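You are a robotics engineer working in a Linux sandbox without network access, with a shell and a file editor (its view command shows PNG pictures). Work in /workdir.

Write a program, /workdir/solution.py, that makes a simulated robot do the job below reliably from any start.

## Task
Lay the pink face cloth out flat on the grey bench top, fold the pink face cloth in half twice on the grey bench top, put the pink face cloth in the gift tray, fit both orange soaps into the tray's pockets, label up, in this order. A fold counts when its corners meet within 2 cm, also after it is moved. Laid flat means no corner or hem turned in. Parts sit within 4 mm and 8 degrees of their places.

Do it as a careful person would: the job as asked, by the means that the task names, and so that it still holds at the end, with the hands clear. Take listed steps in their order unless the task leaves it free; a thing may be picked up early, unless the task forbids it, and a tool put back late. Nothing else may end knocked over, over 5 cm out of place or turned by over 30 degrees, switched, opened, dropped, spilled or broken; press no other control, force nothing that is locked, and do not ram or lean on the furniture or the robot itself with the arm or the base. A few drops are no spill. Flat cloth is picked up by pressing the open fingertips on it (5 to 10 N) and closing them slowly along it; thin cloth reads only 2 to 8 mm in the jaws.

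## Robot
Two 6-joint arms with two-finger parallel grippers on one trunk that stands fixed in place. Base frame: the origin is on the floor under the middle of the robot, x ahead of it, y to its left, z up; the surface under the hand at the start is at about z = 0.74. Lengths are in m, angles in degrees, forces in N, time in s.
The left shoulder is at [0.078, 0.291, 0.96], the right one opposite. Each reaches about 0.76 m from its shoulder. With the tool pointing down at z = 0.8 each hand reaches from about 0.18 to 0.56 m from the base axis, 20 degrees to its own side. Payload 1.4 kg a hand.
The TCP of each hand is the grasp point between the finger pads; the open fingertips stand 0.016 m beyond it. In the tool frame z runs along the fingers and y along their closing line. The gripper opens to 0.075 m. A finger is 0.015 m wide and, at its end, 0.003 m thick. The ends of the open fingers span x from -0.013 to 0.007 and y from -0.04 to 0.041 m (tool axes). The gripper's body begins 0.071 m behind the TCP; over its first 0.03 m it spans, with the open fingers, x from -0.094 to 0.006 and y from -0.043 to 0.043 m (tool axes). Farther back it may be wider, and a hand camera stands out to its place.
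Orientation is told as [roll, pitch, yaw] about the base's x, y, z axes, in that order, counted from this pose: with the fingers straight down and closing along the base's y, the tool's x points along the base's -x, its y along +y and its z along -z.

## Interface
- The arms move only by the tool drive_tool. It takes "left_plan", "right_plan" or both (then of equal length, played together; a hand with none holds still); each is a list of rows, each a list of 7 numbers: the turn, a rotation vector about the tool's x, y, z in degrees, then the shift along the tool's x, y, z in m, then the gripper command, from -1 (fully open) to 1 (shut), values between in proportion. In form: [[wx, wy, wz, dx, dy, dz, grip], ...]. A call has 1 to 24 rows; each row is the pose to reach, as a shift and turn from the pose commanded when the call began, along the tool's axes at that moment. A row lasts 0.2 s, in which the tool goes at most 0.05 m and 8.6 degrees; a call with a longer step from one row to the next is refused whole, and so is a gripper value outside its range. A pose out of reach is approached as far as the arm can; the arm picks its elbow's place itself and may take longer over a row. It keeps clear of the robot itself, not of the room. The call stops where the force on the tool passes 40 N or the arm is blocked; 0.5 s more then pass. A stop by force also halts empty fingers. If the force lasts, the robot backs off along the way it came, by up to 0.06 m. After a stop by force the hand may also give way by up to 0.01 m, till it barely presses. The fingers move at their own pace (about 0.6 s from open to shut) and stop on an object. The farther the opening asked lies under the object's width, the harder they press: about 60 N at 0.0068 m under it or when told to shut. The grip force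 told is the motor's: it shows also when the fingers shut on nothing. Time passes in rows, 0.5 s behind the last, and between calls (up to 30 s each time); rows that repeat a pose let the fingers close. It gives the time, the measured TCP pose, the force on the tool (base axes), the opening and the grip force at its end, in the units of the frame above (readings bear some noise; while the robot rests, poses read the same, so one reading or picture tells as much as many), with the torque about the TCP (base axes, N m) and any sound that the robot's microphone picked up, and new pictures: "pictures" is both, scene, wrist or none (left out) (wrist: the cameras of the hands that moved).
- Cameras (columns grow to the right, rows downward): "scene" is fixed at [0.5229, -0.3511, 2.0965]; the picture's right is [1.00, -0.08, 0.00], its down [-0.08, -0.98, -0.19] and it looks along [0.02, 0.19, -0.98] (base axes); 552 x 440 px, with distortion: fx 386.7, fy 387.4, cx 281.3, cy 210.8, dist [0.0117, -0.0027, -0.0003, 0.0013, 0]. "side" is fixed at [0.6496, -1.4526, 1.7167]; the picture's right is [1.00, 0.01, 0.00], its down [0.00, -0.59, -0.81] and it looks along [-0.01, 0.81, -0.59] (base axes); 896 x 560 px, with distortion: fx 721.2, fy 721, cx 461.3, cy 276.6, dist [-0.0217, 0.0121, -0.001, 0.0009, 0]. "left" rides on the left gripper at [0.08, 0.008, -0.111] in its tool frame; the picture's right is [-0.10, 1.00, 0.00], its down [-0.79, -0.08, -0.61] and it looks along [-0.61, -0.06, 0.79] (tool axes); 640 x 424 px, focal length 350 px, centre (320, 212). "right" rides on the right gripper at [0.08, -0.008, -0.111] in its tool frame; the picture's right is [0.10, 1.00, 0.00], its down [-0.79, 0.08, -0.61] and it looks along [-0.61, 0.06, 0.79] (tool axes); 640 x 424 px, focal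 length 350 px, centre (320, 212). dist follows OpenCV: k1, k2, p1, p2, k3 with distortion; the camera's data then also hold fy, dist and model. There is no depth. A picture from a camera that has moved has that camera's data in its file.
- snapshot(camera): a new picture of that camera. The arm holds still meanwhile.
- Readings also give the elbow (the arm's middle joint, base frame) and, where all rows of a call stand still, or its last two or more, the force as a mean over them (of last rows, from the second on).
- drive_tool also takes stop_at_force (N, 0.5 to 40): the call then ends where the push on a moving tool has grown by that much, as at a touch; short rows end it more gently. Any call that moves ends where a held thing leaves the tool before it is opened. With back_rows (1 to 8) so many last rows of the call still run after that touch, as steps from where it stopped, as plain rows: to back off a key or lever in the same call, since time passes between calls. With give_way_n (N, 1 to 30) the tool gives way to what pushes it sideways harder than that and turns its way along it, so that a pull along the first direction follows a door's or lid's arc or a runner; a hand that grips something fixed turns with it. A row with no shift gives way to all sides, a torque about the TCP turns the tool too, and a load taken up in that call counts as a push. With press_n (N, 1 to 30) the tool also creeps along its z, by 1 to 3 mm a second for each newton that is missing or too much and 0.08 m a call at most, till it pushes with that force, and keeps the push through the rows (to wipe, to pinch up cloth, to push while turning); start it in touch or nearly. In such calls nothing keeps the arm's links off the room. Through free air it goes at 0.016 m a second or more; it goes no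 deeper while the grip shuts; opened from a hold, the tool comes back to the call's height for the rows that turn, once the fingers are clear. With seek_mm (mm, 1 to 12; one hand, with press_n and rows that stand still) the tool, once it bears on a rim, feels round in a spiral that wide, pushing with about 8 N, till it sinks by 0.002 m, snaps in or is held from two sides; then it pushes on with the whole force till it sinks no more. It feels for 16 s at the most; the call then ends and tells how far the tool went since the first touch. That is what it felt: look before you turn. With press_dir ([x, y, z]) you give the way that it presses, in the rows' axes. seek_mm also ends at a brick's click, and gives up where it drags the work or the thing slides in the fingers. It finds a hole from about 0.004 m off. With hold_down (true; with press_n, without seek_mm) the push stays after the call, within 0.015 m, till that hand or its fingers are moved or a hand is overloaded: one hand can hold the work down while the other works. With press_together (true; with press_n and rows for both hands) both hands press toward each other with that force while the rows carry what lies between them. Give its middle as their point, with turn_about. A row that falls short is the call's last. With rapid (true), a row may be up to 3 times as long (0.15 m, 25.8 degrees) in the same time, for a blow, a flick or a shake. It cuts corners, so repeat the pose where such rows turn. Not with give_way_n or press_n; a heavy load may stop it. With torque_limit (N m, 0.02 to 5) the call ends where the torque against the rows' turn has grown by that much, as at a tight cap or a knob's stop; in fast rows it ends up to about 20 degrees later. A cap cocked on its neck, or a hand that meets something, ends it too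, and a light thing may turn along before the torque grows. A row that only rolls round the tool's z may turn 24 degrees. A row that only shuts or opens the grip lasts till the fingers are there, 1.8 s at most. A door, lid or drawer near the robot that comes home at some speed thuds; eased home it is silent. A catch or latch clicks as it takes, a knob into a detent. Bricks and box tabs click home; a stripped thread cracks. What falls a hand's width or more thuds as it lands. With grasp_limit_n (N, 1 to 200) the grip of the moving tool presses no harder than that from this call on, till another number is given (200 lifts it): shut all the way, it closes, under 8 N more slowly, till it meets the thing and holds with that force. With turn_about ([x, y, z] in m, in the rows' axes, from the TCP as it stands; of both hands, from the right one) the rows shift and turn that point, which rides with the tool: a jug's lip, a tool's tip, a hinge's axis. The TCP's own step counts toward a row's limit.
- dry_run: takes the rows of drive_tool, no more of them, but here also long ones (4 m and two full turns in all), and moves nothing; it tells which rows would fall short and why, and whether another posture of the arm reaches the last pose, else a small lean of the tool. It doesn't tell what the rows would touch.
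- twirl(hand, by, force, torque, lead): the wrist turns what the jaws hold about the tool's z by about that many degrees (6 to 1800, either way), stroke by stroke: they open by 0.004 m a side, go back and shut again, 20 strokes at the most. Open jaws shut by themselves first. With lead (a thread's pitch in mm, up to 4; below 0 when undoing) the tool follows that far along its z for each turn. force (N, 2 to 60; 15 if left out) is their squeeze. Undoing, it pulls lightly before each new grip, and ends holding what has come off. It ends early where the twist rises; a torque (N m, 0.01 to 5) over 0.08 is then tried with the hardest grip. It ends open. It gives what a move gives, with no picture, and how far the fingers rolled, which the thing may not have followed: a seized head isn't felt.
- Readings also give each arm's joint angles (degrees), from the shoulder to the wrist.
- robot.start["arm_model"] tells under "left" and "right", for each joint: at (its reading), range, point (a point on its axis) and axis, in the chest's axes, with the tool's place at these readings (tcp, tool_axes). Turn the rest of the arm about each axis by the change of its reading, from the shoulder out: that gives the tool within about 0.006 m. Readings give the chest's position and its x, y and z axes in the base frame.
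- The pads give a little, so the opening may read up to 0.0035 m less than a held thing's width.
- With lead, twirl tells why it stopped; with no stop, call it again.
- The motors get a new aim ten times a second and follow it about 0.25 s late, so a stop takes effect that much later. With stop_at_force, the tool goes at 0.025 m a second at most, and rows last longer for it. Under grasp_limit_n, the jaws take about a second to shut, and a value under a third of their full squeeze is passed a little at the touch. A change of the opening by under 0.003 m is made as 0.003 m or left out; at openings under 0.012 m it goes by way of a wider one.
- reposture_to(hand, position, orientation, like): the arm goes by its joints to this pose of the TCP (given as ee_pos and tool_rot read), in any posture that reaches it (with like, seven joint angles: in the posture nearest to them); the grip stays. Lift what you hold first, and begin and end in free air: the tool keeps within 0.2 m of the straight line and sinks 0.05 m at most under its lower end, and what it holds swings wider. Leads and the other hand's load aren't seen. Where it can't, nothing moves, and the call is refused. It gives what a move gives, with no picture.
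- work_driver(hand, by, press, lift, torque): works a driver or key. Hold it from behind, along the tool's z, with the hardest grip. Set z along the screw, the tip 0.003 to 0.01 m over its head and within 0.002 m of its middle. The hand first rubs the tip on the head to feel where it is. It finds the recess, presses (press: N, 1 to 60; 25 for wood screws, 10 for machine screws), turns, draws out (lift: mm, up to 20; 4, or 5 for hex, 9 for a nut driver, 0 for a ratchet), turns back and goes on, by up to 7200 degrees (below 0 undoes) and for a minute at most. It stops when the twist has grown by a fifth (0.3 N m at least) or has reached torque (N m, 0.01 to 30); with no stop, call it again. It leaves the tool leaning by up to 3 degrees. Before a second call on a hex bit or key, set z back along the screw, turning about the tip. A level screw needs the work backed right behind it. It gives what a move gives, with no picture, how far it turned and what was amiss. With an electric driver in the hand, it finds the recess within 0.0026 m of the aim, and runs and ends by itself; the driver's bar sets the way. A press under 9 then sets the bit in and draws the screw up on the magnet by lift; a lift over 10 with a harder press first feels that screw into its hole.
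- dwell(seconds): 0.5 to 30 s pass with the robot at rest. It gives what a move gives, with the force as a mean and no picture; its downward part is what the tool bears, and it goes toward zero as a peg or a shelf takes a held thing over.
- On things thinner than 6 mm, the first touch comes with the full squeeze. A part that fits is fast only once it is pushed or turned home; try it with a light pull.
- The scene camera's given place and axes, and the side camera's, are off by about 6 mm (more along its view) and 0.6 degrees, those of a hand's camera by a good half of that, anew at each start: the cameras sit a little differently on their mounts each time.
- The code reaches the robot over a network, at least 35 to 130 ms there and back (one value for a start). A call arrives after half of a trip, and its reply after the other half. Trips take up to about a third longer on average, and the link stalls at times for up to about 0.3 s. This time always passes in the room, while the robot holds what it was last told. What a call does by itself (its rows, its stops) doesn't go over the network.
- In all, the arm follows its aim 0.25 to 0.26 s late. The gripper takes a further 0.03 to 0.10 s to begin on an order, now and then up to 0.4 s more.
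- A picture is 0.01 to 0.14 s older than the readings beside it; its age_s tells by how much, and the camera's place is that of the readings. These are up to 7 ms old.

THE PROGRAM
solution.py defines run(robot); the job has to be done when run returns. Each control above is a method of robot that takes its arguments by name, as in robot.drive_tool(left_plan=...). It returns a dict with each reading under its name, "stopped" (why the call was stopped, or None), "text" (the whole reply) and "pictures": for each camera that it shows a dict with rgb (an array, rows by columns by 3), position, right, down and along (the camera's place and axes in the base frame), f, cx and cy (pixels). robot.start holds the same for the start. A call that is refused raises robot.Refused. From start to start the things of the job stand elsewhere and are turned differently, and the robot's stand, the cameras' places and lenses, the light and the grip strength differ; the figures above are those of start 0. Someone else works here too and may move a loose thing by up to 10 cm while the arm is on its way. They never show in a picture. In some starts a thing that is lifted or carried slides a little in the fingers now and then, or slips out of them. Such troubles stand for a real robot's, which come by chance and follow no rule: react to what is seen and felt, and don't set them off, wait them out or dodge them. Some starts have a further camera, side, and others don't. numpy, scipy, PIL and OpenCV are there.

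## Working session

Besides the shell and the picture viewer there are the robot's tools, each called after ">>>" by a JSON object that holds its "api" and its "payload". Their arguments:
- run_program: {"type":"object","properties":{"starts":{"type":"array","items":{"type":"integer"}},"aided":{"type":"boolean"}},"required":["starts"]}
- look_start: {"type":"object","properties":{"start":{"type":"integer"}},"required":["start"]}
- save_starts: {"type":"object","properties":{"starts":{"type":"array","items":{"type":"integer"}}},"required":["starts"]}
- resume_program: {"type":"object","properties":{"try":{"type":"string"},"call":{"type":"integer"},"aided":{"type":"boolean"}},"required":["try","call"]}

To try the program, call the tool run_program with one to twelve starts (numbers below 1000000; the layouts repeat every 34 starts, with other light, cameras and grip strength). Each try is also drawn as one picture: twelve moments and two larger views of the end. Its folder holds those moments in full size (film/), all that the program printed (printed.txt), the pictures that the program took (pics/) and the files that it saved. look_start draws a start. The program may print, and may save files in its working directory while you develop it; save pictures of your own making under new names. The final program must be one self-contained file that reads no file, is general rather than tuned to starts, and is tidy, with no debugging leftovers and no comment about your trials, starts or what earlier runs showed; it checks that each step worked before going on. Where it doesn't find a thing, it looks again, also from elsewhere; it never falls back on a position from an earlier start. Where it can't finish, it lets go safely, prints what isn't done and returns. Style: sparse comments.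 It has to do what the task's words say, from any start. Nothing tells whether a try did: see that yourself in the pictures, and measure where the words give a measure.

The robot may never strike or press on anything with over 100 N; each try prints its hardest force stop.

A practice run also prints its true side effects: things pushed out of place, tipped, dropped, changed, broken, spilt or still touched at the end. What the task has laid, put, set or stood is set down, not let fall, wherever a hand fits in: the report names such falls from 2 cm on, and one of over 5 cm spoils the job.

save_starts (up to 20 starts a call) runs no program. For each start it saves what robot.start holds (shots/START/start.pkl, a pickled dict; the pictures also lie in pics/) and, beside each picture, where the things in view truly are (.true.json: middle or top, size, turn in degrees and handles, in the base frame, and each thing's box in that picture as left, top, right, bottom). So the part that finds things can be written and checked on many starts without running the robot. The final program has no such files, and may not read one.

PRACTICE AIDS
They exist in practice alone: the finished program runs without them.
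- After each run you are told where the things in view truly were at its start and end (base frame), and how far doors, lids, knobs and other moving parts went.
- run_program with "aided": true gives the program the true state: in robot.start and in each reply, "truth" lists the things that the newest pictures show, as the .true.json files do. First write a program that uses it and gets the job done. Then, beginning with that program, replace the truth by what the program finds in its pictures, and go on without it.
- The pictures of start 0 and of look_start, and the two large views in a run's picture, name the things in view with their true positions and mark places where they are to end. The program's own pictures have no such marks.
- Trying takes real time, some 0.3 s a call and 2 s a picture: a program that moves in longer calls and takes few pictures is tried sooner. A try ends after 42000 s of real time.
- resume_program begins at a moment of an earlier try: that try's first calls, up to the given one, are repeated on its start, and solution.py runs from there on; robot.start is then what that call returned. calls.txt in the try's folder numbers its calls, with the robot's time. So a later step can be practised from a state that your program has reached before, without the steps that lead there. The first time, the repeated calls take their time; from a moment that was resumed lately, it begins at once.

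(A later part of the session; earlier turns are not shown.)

```bash
cd /workdir; cat sm.sh; W=112 sh sm.sh 040 0 1 6 7 11 13 14 16 17 20 21 23 | grep -v -E "NOTE again|ST present|ST over|off centre" | sed -E 's/ A \[[-0-9, ]*\]( D \[[-0-9, ]*\])?//' | cut -c1-112
```

```text
r=$1; shift
for n in "$@"; do echo == $n $(grep -h "^LOOK\|^PULL\|^LAY" runs/${r}_start$n/log.txt | sed 's/LOOK t=\([0-9]*\).*area=\([0-9.]*\).*/\2/; s/PULL.*/P/; s/LAY \(.\).*/L\1/' | tr '\n' ' '); grep -h "^VAR\|^ST \|  |\|None\|Failed\|off centre\|^NOTE${X}" runs/${r}_start$n/log.txt | grep -v "^ST views" | sed 's/np.float64//g' | tr -d "'" | cut -c1-${W:-170}; done
== 0 0.44 P 0.73 Le 0.73 Le 1.01 0.51 0.27 0.27 0.28 0.28 0.29 0.54 P 0.68 Le 0.69 Le 0.67
VAR {travel: 0.1, end3: 0.012, attempts: 8}
NOTE doubled
ST fold1 B-A[2, -4] C-D[8, -7] z [3, 14, 16, 3] top 24 t=139
ST fold2 B[2, -5] C[5, -7] D[-4, 8] max=17 z [3, 8, 19, 25] top 46 t=177
ST held B[4, 4] C[5, 8] D[-12, 0] max=18 z [3, 8, 19, 25] top 43 t=243
ST down B[31, 17] C[42, 15] D[11, 20] max=45 z [2, 5, 17, 33] top 41 t=252
ST stow B[32, 15] C[40, 12] D[9, 20] max=41 z [2, 7, 20, 33] top 41 t=262
VAR {gap: 0.03, travel: 0.108}
ST held B[27, 17] C[31, 14] D[-1, 21] max=34 z [2, 10, 23, 30] top 40 t=292
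ST down B[23, 17] C[34, 13] D[-3, 28] max=40 z [7, 18, 27, 37] top 50 t=303
ST stow B[22, 16] C[34, 11] D[-2, 29] max=40 z [7, 18, 27, 36] top 41 t=310
ST square B[23, 20] C[38, 15] D[6, 34] max=41 z [7, 10, 17, 29] top 36 t=339
NOTE doubled
NOTE doubled
== 1 0.43 P 0.82 P 0.61 Le 0.58 Le 0.57 Le 0.57 Le 0.76 Le 0.75 Le
VAR {travel: 0.115, end3: 0.012, attempts: 8}
NOTE doubled
NOTE doubled
NOTE doubled
NOTE doubled
NOTE doubled
  | EXC Traceback (most recent call last):
    raise Failed(the cloth does not lie flat)
<run_path>.Failed: the cloth does not lie flat
== 6 0.38 P 0.78 Lc 0.77 Lc 0.77 P 0.80 Le 1.01 0.52 0.27 0.26 0.27 0.27 0.28 0.27 0.28
VAR {travel: 0.1, end3: 0.02, attempts: 8}
NOTE doubled
NOTE doubled
ST fold1 B-A[-6, -4] C-D[-7, -6] z [3, 13, 17, 3] top 21 t=229
ST fold2 B[-4, 0] C[-13, -12] D[-4, 7] max=21 z [3, 9, 19, 25] top 39 t=268
ST held B[0, -4] C[10, -9] D[-14, 0] max=26 z [3, 9, 19, 23] top 41 t=336
ST down B[25, 4] C[33, -6] D[4, 8] max=34 z [2, 19, 26, 30] top 47 t=345
ST stow B[6, -3] C[14, -13] D[-15, 0] max=32 z [3, 10, 18, 24] top 44 t=354
VAR {gap: -0.012, travel: 0.082}
ST held B[5, -4] C[14, -14] D[-14, -1] max=32 z [3, 10, 18, 24] top 43 t=407
ST down B[26, -3] C[30, -14] D[14, 4] max=33 z [8, 22, 40, 29] top 50 t=418
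ST stow B[26, -4] C[29, -16] D[13, 2] max=34 z [8, 23, 38, 29] top 48 t=426
ST square B[26, -3] C[26, -8] D[15, 19] max=29 z [8, 8, 28, 24] top 42 t=451
== 7 0.39 P 0.77 Le 0.99 0.51 0.28 0.27 0.27 0.27 0.28 0.28
VAR {travel: 0.115, end3: 0.02, attempts: 8}
ST fold1 B-A[4, -8] C-D[21, -10] z [3, 11, 5, 3] top 24 t=121
ST fold2 B[6, -10] C[19, -16] D[7, 5] max=25 z [3, 8, 10, 25] top 41 t=158
ST held B[7, 8] C[12, 21] D[-7, 8] max=24 z [3, 8, 9, 26] top 42 t=228
ST down B[8, 9] C[17, 10] D[-7, 7] max=24 z [3, 8, 15, 25] top 48 t=237
ST stow B[7, 9] C[17, 10] D[-6, 6] max=24 z [3, 8, 15, 26] top 43 t=247
VAR {gap: 0.03, travel: 0.108}
ST held B[7, 9] C[16, 10] D[-14, 9] max=30 z [3, 8, 14, 27] top 42 t=277
ST down B[10, 8] C[22, 3] D[-13, 13] max=36 z [8, 13, 20, 30] top 52 t=288
ST stow B[10, 8] C[22, 3] D[-11, 12] max=35 z [8, 12, 20, 29] top 45 t=296
ST square B[20, 22] C[34, 21] D[2, 35] max=40 z [7, 8, 12, 20] top 39 t=321
== 11 0.40 P 0.78 Le 1.01 0.51 0.28 0.28 0.27 0.28 0.26 0.28 0.33 P 0.34 P 0.34 P 0.34
VAR {travel: 0.1, end3: 0.012, attempts: 8}
  | [stopped in row 3 (left hand): the force on the tool passed its limit at 40 N (the readings are from after t
ST fold1 B-A[3, -8] C-D[3, -8] z [3, 15, 17, 3] top 23 t=104
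ST fold2 B[3, -7] C[16, -11] D[8, 2] max=19 z [3, 8, 15, 28] top 39 t=143
ST held B[8, 2] C[13, 17] D[-2, 13] max=21 z [3, 8, 14, 28] top 38 t=215
ST down B[19, 25] C[28, 30] D[2, 39] max=41 z [2, 5, 17, 24] top 39 t=224
ST stow B[18, 26] C[27, 30] D[2, 39] max=41 z [2, 6, 17, 24] top 39 t=234
VAR {gap: 0.012, butt: 0.027, travel: 0.108}
ST held B[15, 27] C[24, 33] D[-2, 41] max=41 z [2, 6, 17, 24] top 39 t=285
ST down B[19, 21] C[38, 26] D[6, 39] max=46 z [7, 12, 15, 32] top 44 t=297
ST down B[25, 21] C[43, 24] D[20, 38] max=50 z [7, 9, 9, 30] top 45 t=298
ST stow B[25, 21] C[43, 24] D[20, 38] max=50 z [7, 10, 9, 31] top 45 t=306
ST square B[26, 21] C[43, 23] D[26, 50] max=57 z [7, 8, 9, 18] top 38 t=330
== 13 0.43 P 0.80 P 0.80 P 0.81 Le 1.02 0.51 0.52 0.52 0.28 0.28 0.27 0.27 0.27 0.38 P 0.38 P 0.44
VAR {travel: 0.115, end3: 0.012, attempts: 8}
ST fold1 B-A[-11, -18] C-D[14, -25] z [3, 13, 6, 3] top 24 t=181
NOTE thin 0.0042
ST fold2 B-A[-11, -17] C-D[16, -19] z [3, 13, 8, 3] top 24 t=204
  sight left None [ 0. -7.] 0.92
NOTE thin 0.0039
ST fold2 B-A[-11, -17] C-D[14, -15] z [3, 13, 10, 3] top 23 t=226
ST fold2 B[-11, -16] C[13, -3] D[6, 7] max=29 z [3, 5, 11, 21] top 42 t=267
ST held B[15, -10] C[4, 15] D[-7, 12] max=31 z [3, 5, 10, 19] top 40 t=336
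ST down B[18, 10] C[8, 14] D[-5, 14] max=23 z [2, 17, 27, 29] top 41 t=345
ST stow B[16, 5] C[8, 9] D[-5, 11] max=22 z [2, 17, 27, 29] top 40 t=354
VAR {gap: -0.012, travel: 0.082}
ST held B[4, -3] C[-3, 2] D[-18, 2] max=22 z [3, 11, 20, 24] top 41 t=386
ST down B[26, 15] C[33, 5] D[16, 11] max=34 z [7, 18, 25, 36] top 51 t=397
ST stow B[26, 14] C[33, 5] D[17, 9] max=33 z [7, 18, 25, 36] top 50 t=405
ST square B[23, 17] C[29, 14] D[13, 22] max=32 z [7, 13, 23, 31] top 41 t=425
== 14 0.48 P 0.74 Le 1.02 0.52 0.28 0.28 0.27 0.26 0.27 0.53 P 0.71 P 0.86 P 0.63
VAR {travel: 0.1, end3: 0.02, attempts: 8}
ST fold1 B-A[-7, -11] C-D[8, -14] z [3, 14, 14, 3] top 22 t=110
ST fold2 B[-8, -10] C[12, -13] D[6, -3] max=19 z [3, 7, 9, 27] top 40 t=148
ST held B[10, -7] C[12, 12] D[0, 9] max=18 z [3, 8, 9, 24] top 38 t=212
ST down B[14, 3] C[21, 10] D[4, 13] max=23 z [3, 5, 13, 23] top 52 t=222
ST stow B[13, 2] C[19, 10] D[4, 13] max=21 z [3, 5, 13, 24] top 46 t=231
VAR {gap: 0.03, travel: 0.108}
ST held B[13, 5] C[17, 13] D[-1, 13] max=20 z [3, 6, 14, 24] top 41 t=264
ST down B[13, 23] C[21, 26] D[-2, 31] max=33 z [7, 13, 30, 33] top 65 t=277
ST stow B[13, 24] C[21, 26] D[-1, 30] max=33 z [7, 13, 30, 34] top 56 t=284
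ST square B[25, 24] C[37, 27] D[23, 38] max=46 z [7, 8, 19, 24] top 41 t=312
== 16 0.38 P 0.79 Le 1.02 0.52 0.51 0.27 0.27 0.28 0.26 0.27 0.47 P 0.62 P 0.70 P 0.54
VAR {travel: 0.115, end3: 0.02, attempts: 8}
ST fold1 B-A[0, -10] C-D[3, -14] z [3, 11, 12, 4] top 25 t=117
NOTE thin 0.0036
ST fold2 B-A[-1, -10] C-D[3, -9] z [3, 11, 12, 3] top 23 t=141
ST fold2 B[-1, -10] C[-1, -12] D[-8, 3] max=17 z [3, 8, 16, 24] top 38 t=182
ST held B[9, 0] C[9, 1] D[-6, -2] max=16 z [3, 8, 16, 26] top 39 t=251
ST down B[16, -6] C[22, -10] D[-7, -1] max=31 z [3, 3, 14, 26] top 44 t=261
ST stow B[15, -7] C[20, -10] D[-7, 0] max=30 z [3, 3, 15, 26] top 44 t=270
VAR {gap: 0.012, butt: 0.027, travel: 0.108}
ST held B[15, -7] C[20, -10] D[-11, 0] max=32 z [3, 3, 15, 24] top 44 t=306
ST down B[19, 20] C[27, 16] D[-3, 24] max=31 z [7, 20, 34, 37] top 55 t=319
ST down B[19, 20] C[28, 16] D[-3, 25] max=33 z [7, 19, 34, 35] top 55 t=321
ST stow B[19, 20] C[28, 16] D[-3, 25] max=33 z [7, 19, 34, 35] top 47 t=328
ST square B[20, 21] C[32, 19] D[1, 33] max=38 z [7, 15, 27, 33] top 44 t=354
  | [stopped in row 8 (left hand): the held thing left the tool; the commanded pose is now the measured one]
== 17 0.40 P 0.74 Le 1.01 0.52 0.27 0.28 0.27 0.28 0.28 0.28
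VAR {travel: 0.1, end3: 0.012, attempts: 8}
ST fold1 B-A[-9, -7] C-D[-5, -10] z [3, 15, 16, 3] top 22 t=112
ST fold2 B[-8, -7] C[5, -6] D[8, 3] max=20 z [3, 10, 19, 26] top 40 t=152
ST held B[7, -9] C[6, 6] D[-7, 11] max=23 z [3, 9, 18, 23] top 38 t=217
ST down B[12, -12] C[42, -5] D[16, 8] max=42 z [3, 3, 9, 21] top 49 t=227
ST stow B[36, -18] C[42, -11] D[19, 6] max=43 z [3, 3, 11, 19] top 43 t=236
VAR {gap: -0.012, travel: 0.082}
ST held B[37, -16] C[43, -9] D[20, 7] max=44 z [3, 3, 10, 18] top 42 t=268
ST down B[62, -5] C[71, -3] D[43, 22] max=71 z [8, 20, 38, 54] top 68 t=281
ST stow B[62, -6] C[68, -5] D[39, 20] max=68 z [8, 25, 45, 55] top 67 t=288
  sight right None [ 46. -21.] 0.68
ST square B[68, -46] C[80, -46] D[71, -17] max=92 z [8, 14, 30, 35] top 55 t=306
== 20 0.48 P 0.74 Le 1.01 0.51 0.26 0.26 0.27 0.27 0.25 0.41 P 0.64 Le 0.64 Le 0.82
VAR {travel: 0.115, end3: 0.012, attempts: 8}
ST fold1 B-A[10, -8] C-D[29, -14] z [3, 20, 5, 4] top 29 t=119
ST fold2 B[7, -11] C[11, -9] D[-19, -6] max=31 z [3, 9, 18, 33] top 40 t=160
ST held B[13, 5] C[9, 10] D[-2, -14] max=26 z [3, 8, 16, 32] top 35 t=227
ST down B[23, 6] C[26, -6] D[13, -22] max=29 z [3, 7, 15, 23] top 41 t=236
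ST stow B[24, 4] C[24, -7] D[10, -23] max=31 z [3, 7, 16, 23] top 46 t=246
VAR {gap: 0.03, travel: 0.108}
ST held B[23, 3] C[22, -9] D[6, -24] max=32 z [3, 8, 16, 23] top 43 t=276
ST down B[9, 14] C[24, -7] D[7, -17] max=31 z [8, 11, 22, 29] top 53 t=287
ST stow B[9, 14] C[24, -7] D[7, -17] max=31 z [8, 11, 21, 29] top 49 t=295
ST square B[7, 21] C[32, 16] D[18, 13] max=36 z [7, 8, 8, 20] top 44 t=322
  | [stopped in row 8 (left hand): the held thing left the tool; the commanded pose is now the measured one]
NOTE doubled
== 21 0.47 P 0.78 Lc 0.99 0.53 0.52 0.52 0.28 0.28 0.28 0.28 0.28 0.36 P 0.43 P 0.43 P 0.43
VAR {travel: 0.1, end3: 0.02, attempts: 8}
ST fold1 B-A[-5, -10] C-D[1, -11] z [3, 14, 17, 4] top 24 t=129
NOTE thin 0.0043
ST fold2 B-A[-5, -10] C-D[-3, -8] z [3, 14, 10, 3] top 22 t=156
NOTE thin 0.005
ST fold2 B-A[-5, -8] C-D[-2, -6] z [3, 15, 10, 3] top 22 t=184
ST fold2 B[-4, -7] C[12, -7] D[9, 7] max=19 z [3, 9, 18, 20] top 37 t=222
ST held B[7, -5] C[9, 11] D[-7, 16] max=24 z [3, 8, 17, 20] top 37 t=289
ST down B[12, 1] C[17, 2] D[-13, 18] max=34 z [3, 8, 19, 20] top 45 t=298
ST stow B[12, 2] C[16, 3] D[-11, 18] max=31 z [3, 8, 19, 20] top 46 t=307
VAR {gap: 0.012, butt: 0.027, travel: 0.108}
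ST held B[11, 4] C[14, 4] D[-17, 16] max=34 z [3, 8, 20, 19] top 37 t=341
ST down B[13, -1] C[17, -5] D[-18, 17] max=41 z [8, 14, 36, 22] top 52 t=352
ST down B[13, -1] C[17, -5] D[-13, 18] max=37 z [8, 14, 37, 24] top 52 t=354
ST stow B[13, -1] C[18, -4] D[-8, 17] max=34 z [8, 14, 38, 24] top 52 t=361
ST square B[12, -1] C[16, -5] D[-5, 17] max=31 z [8, 13, 37, 28] top 51 t=387
== 23 0.42 P 0.79 Le 1.01 0.54 0.29 0.29 0.27 0.26 0.26 0.36 P 0.38 P 0.33 P 0.33
VAR {travel: 0.115, end3: 0.02, attempts: 8}
  sight right None [20. 30.] 0.87
  sight right None [13. 24.] 0.88
ST fold1 B-A[19, 6] C-D[20, 1] z [3, 3, 6, 3] top 22 t=127
ST fold2 B[22, 5] C[34, -1] D[16, 16] max=34 z [3, 3, 4, 25] top 39 t=170
ST held B[-1, 23] C[5, 34] D[-18, 25] max=34 z [3, 3, 3, 24] top 37 t=244
ST down B[20, 22] C[26, 28] D[-3, 29] max=38 z [2, 3, 12, 27] top 44 t=254
ST stow B[18, 23] C[24, 30] D[-7, 30] max=39 z [2, 3, 12, 26] top 46 t=265
VAR {gap: -0.012, travel: 0.082}
ST held B[17, 23] C[23, 30] D[-9, 29] max=37 z [2, 3, 13, 26] top 47 t=297
ST down B[21, 6] C[27, 14] D[-12, 16] max=39 z [35, 22, 34, 52] top 64 t=309
ST stow B[23, 6] C[26, 15] D[-14, 17] max=40 z [35, 25, 37, 51] top 58 t=317
  sight right None [11. 16.] 0.69
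ST square B[23, 6] C[26, 15] D[-14, 17] max=40 z [35, 25, 37, 51] top 58 t=336
```

```bash
cd /workdir; ls; wc -l src/*.py | tail -50; cat mk.sh
```

```text
__pycache__
al.py
an.py
an2.py
an3.py
an4.py
an5.py
an6.py
an7.py
an8.py
bt.py
cd.py
cr.py
cs.py
e1.py
e2.py
e3.py
e4.py
e5.py
e6.py
ex.py
f1.py
f1v.py
f2.py
f3.py
fake.py
fm.py
geo.py
h2.py
jv.py
keys.py
kin.py
lib0.py
lib1.py
log.txt
mk.sh
mont.py
ov.py
pics
pk.py
pv.py
runs
seg.sh
shots
shots.json
sm.sh
solution.py
src
start0
sv.py
t1.py
t10.py
t11.py
t12.py
t2.py
t3.py
t4.py
t5.py
t6.py
t7.py
t8.py
t9.py
t_scene.py
t_tips.py
tl.py
tr.sh
v
vv.py
vw.py
vw2.py
wv.py
   204 src/a_base.py
   242 src/b_vision.py
   256 src/c_rig.py
   197 src/d_things.py
   652 src/e_cloth.py
   200 src/f_soap.py
    21 src/x10.py
     6 src/x11.py
    38 src/x12.py
    30 src/x13.py
    16 src/x14.py
    34 src/x15.py
    30 src/x16.py
     7 src/x17.py
    14 src/x18.py
    35 src/x19.py
    50 src/x20.py
    33 src/x21.py
    39 src/x22.py
    55 src/x23.py
    22 src/x24.py
    54 src/x25.py
    67 src/x26.py
    56 src/x27.py
    21 src/x9.py
    84 src/z_dev.py
  2463 total
#!/bin/sh
cd /workdir; cat src/a_base.py src/b_vision.py src/c_rig.py $(ls src/d_*.py 2>/dev/null) src/e_cloth.py $(ls src/f_*.py 2>/dev/null) src/z_dev.py keys.py "$@" > solution.py
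```

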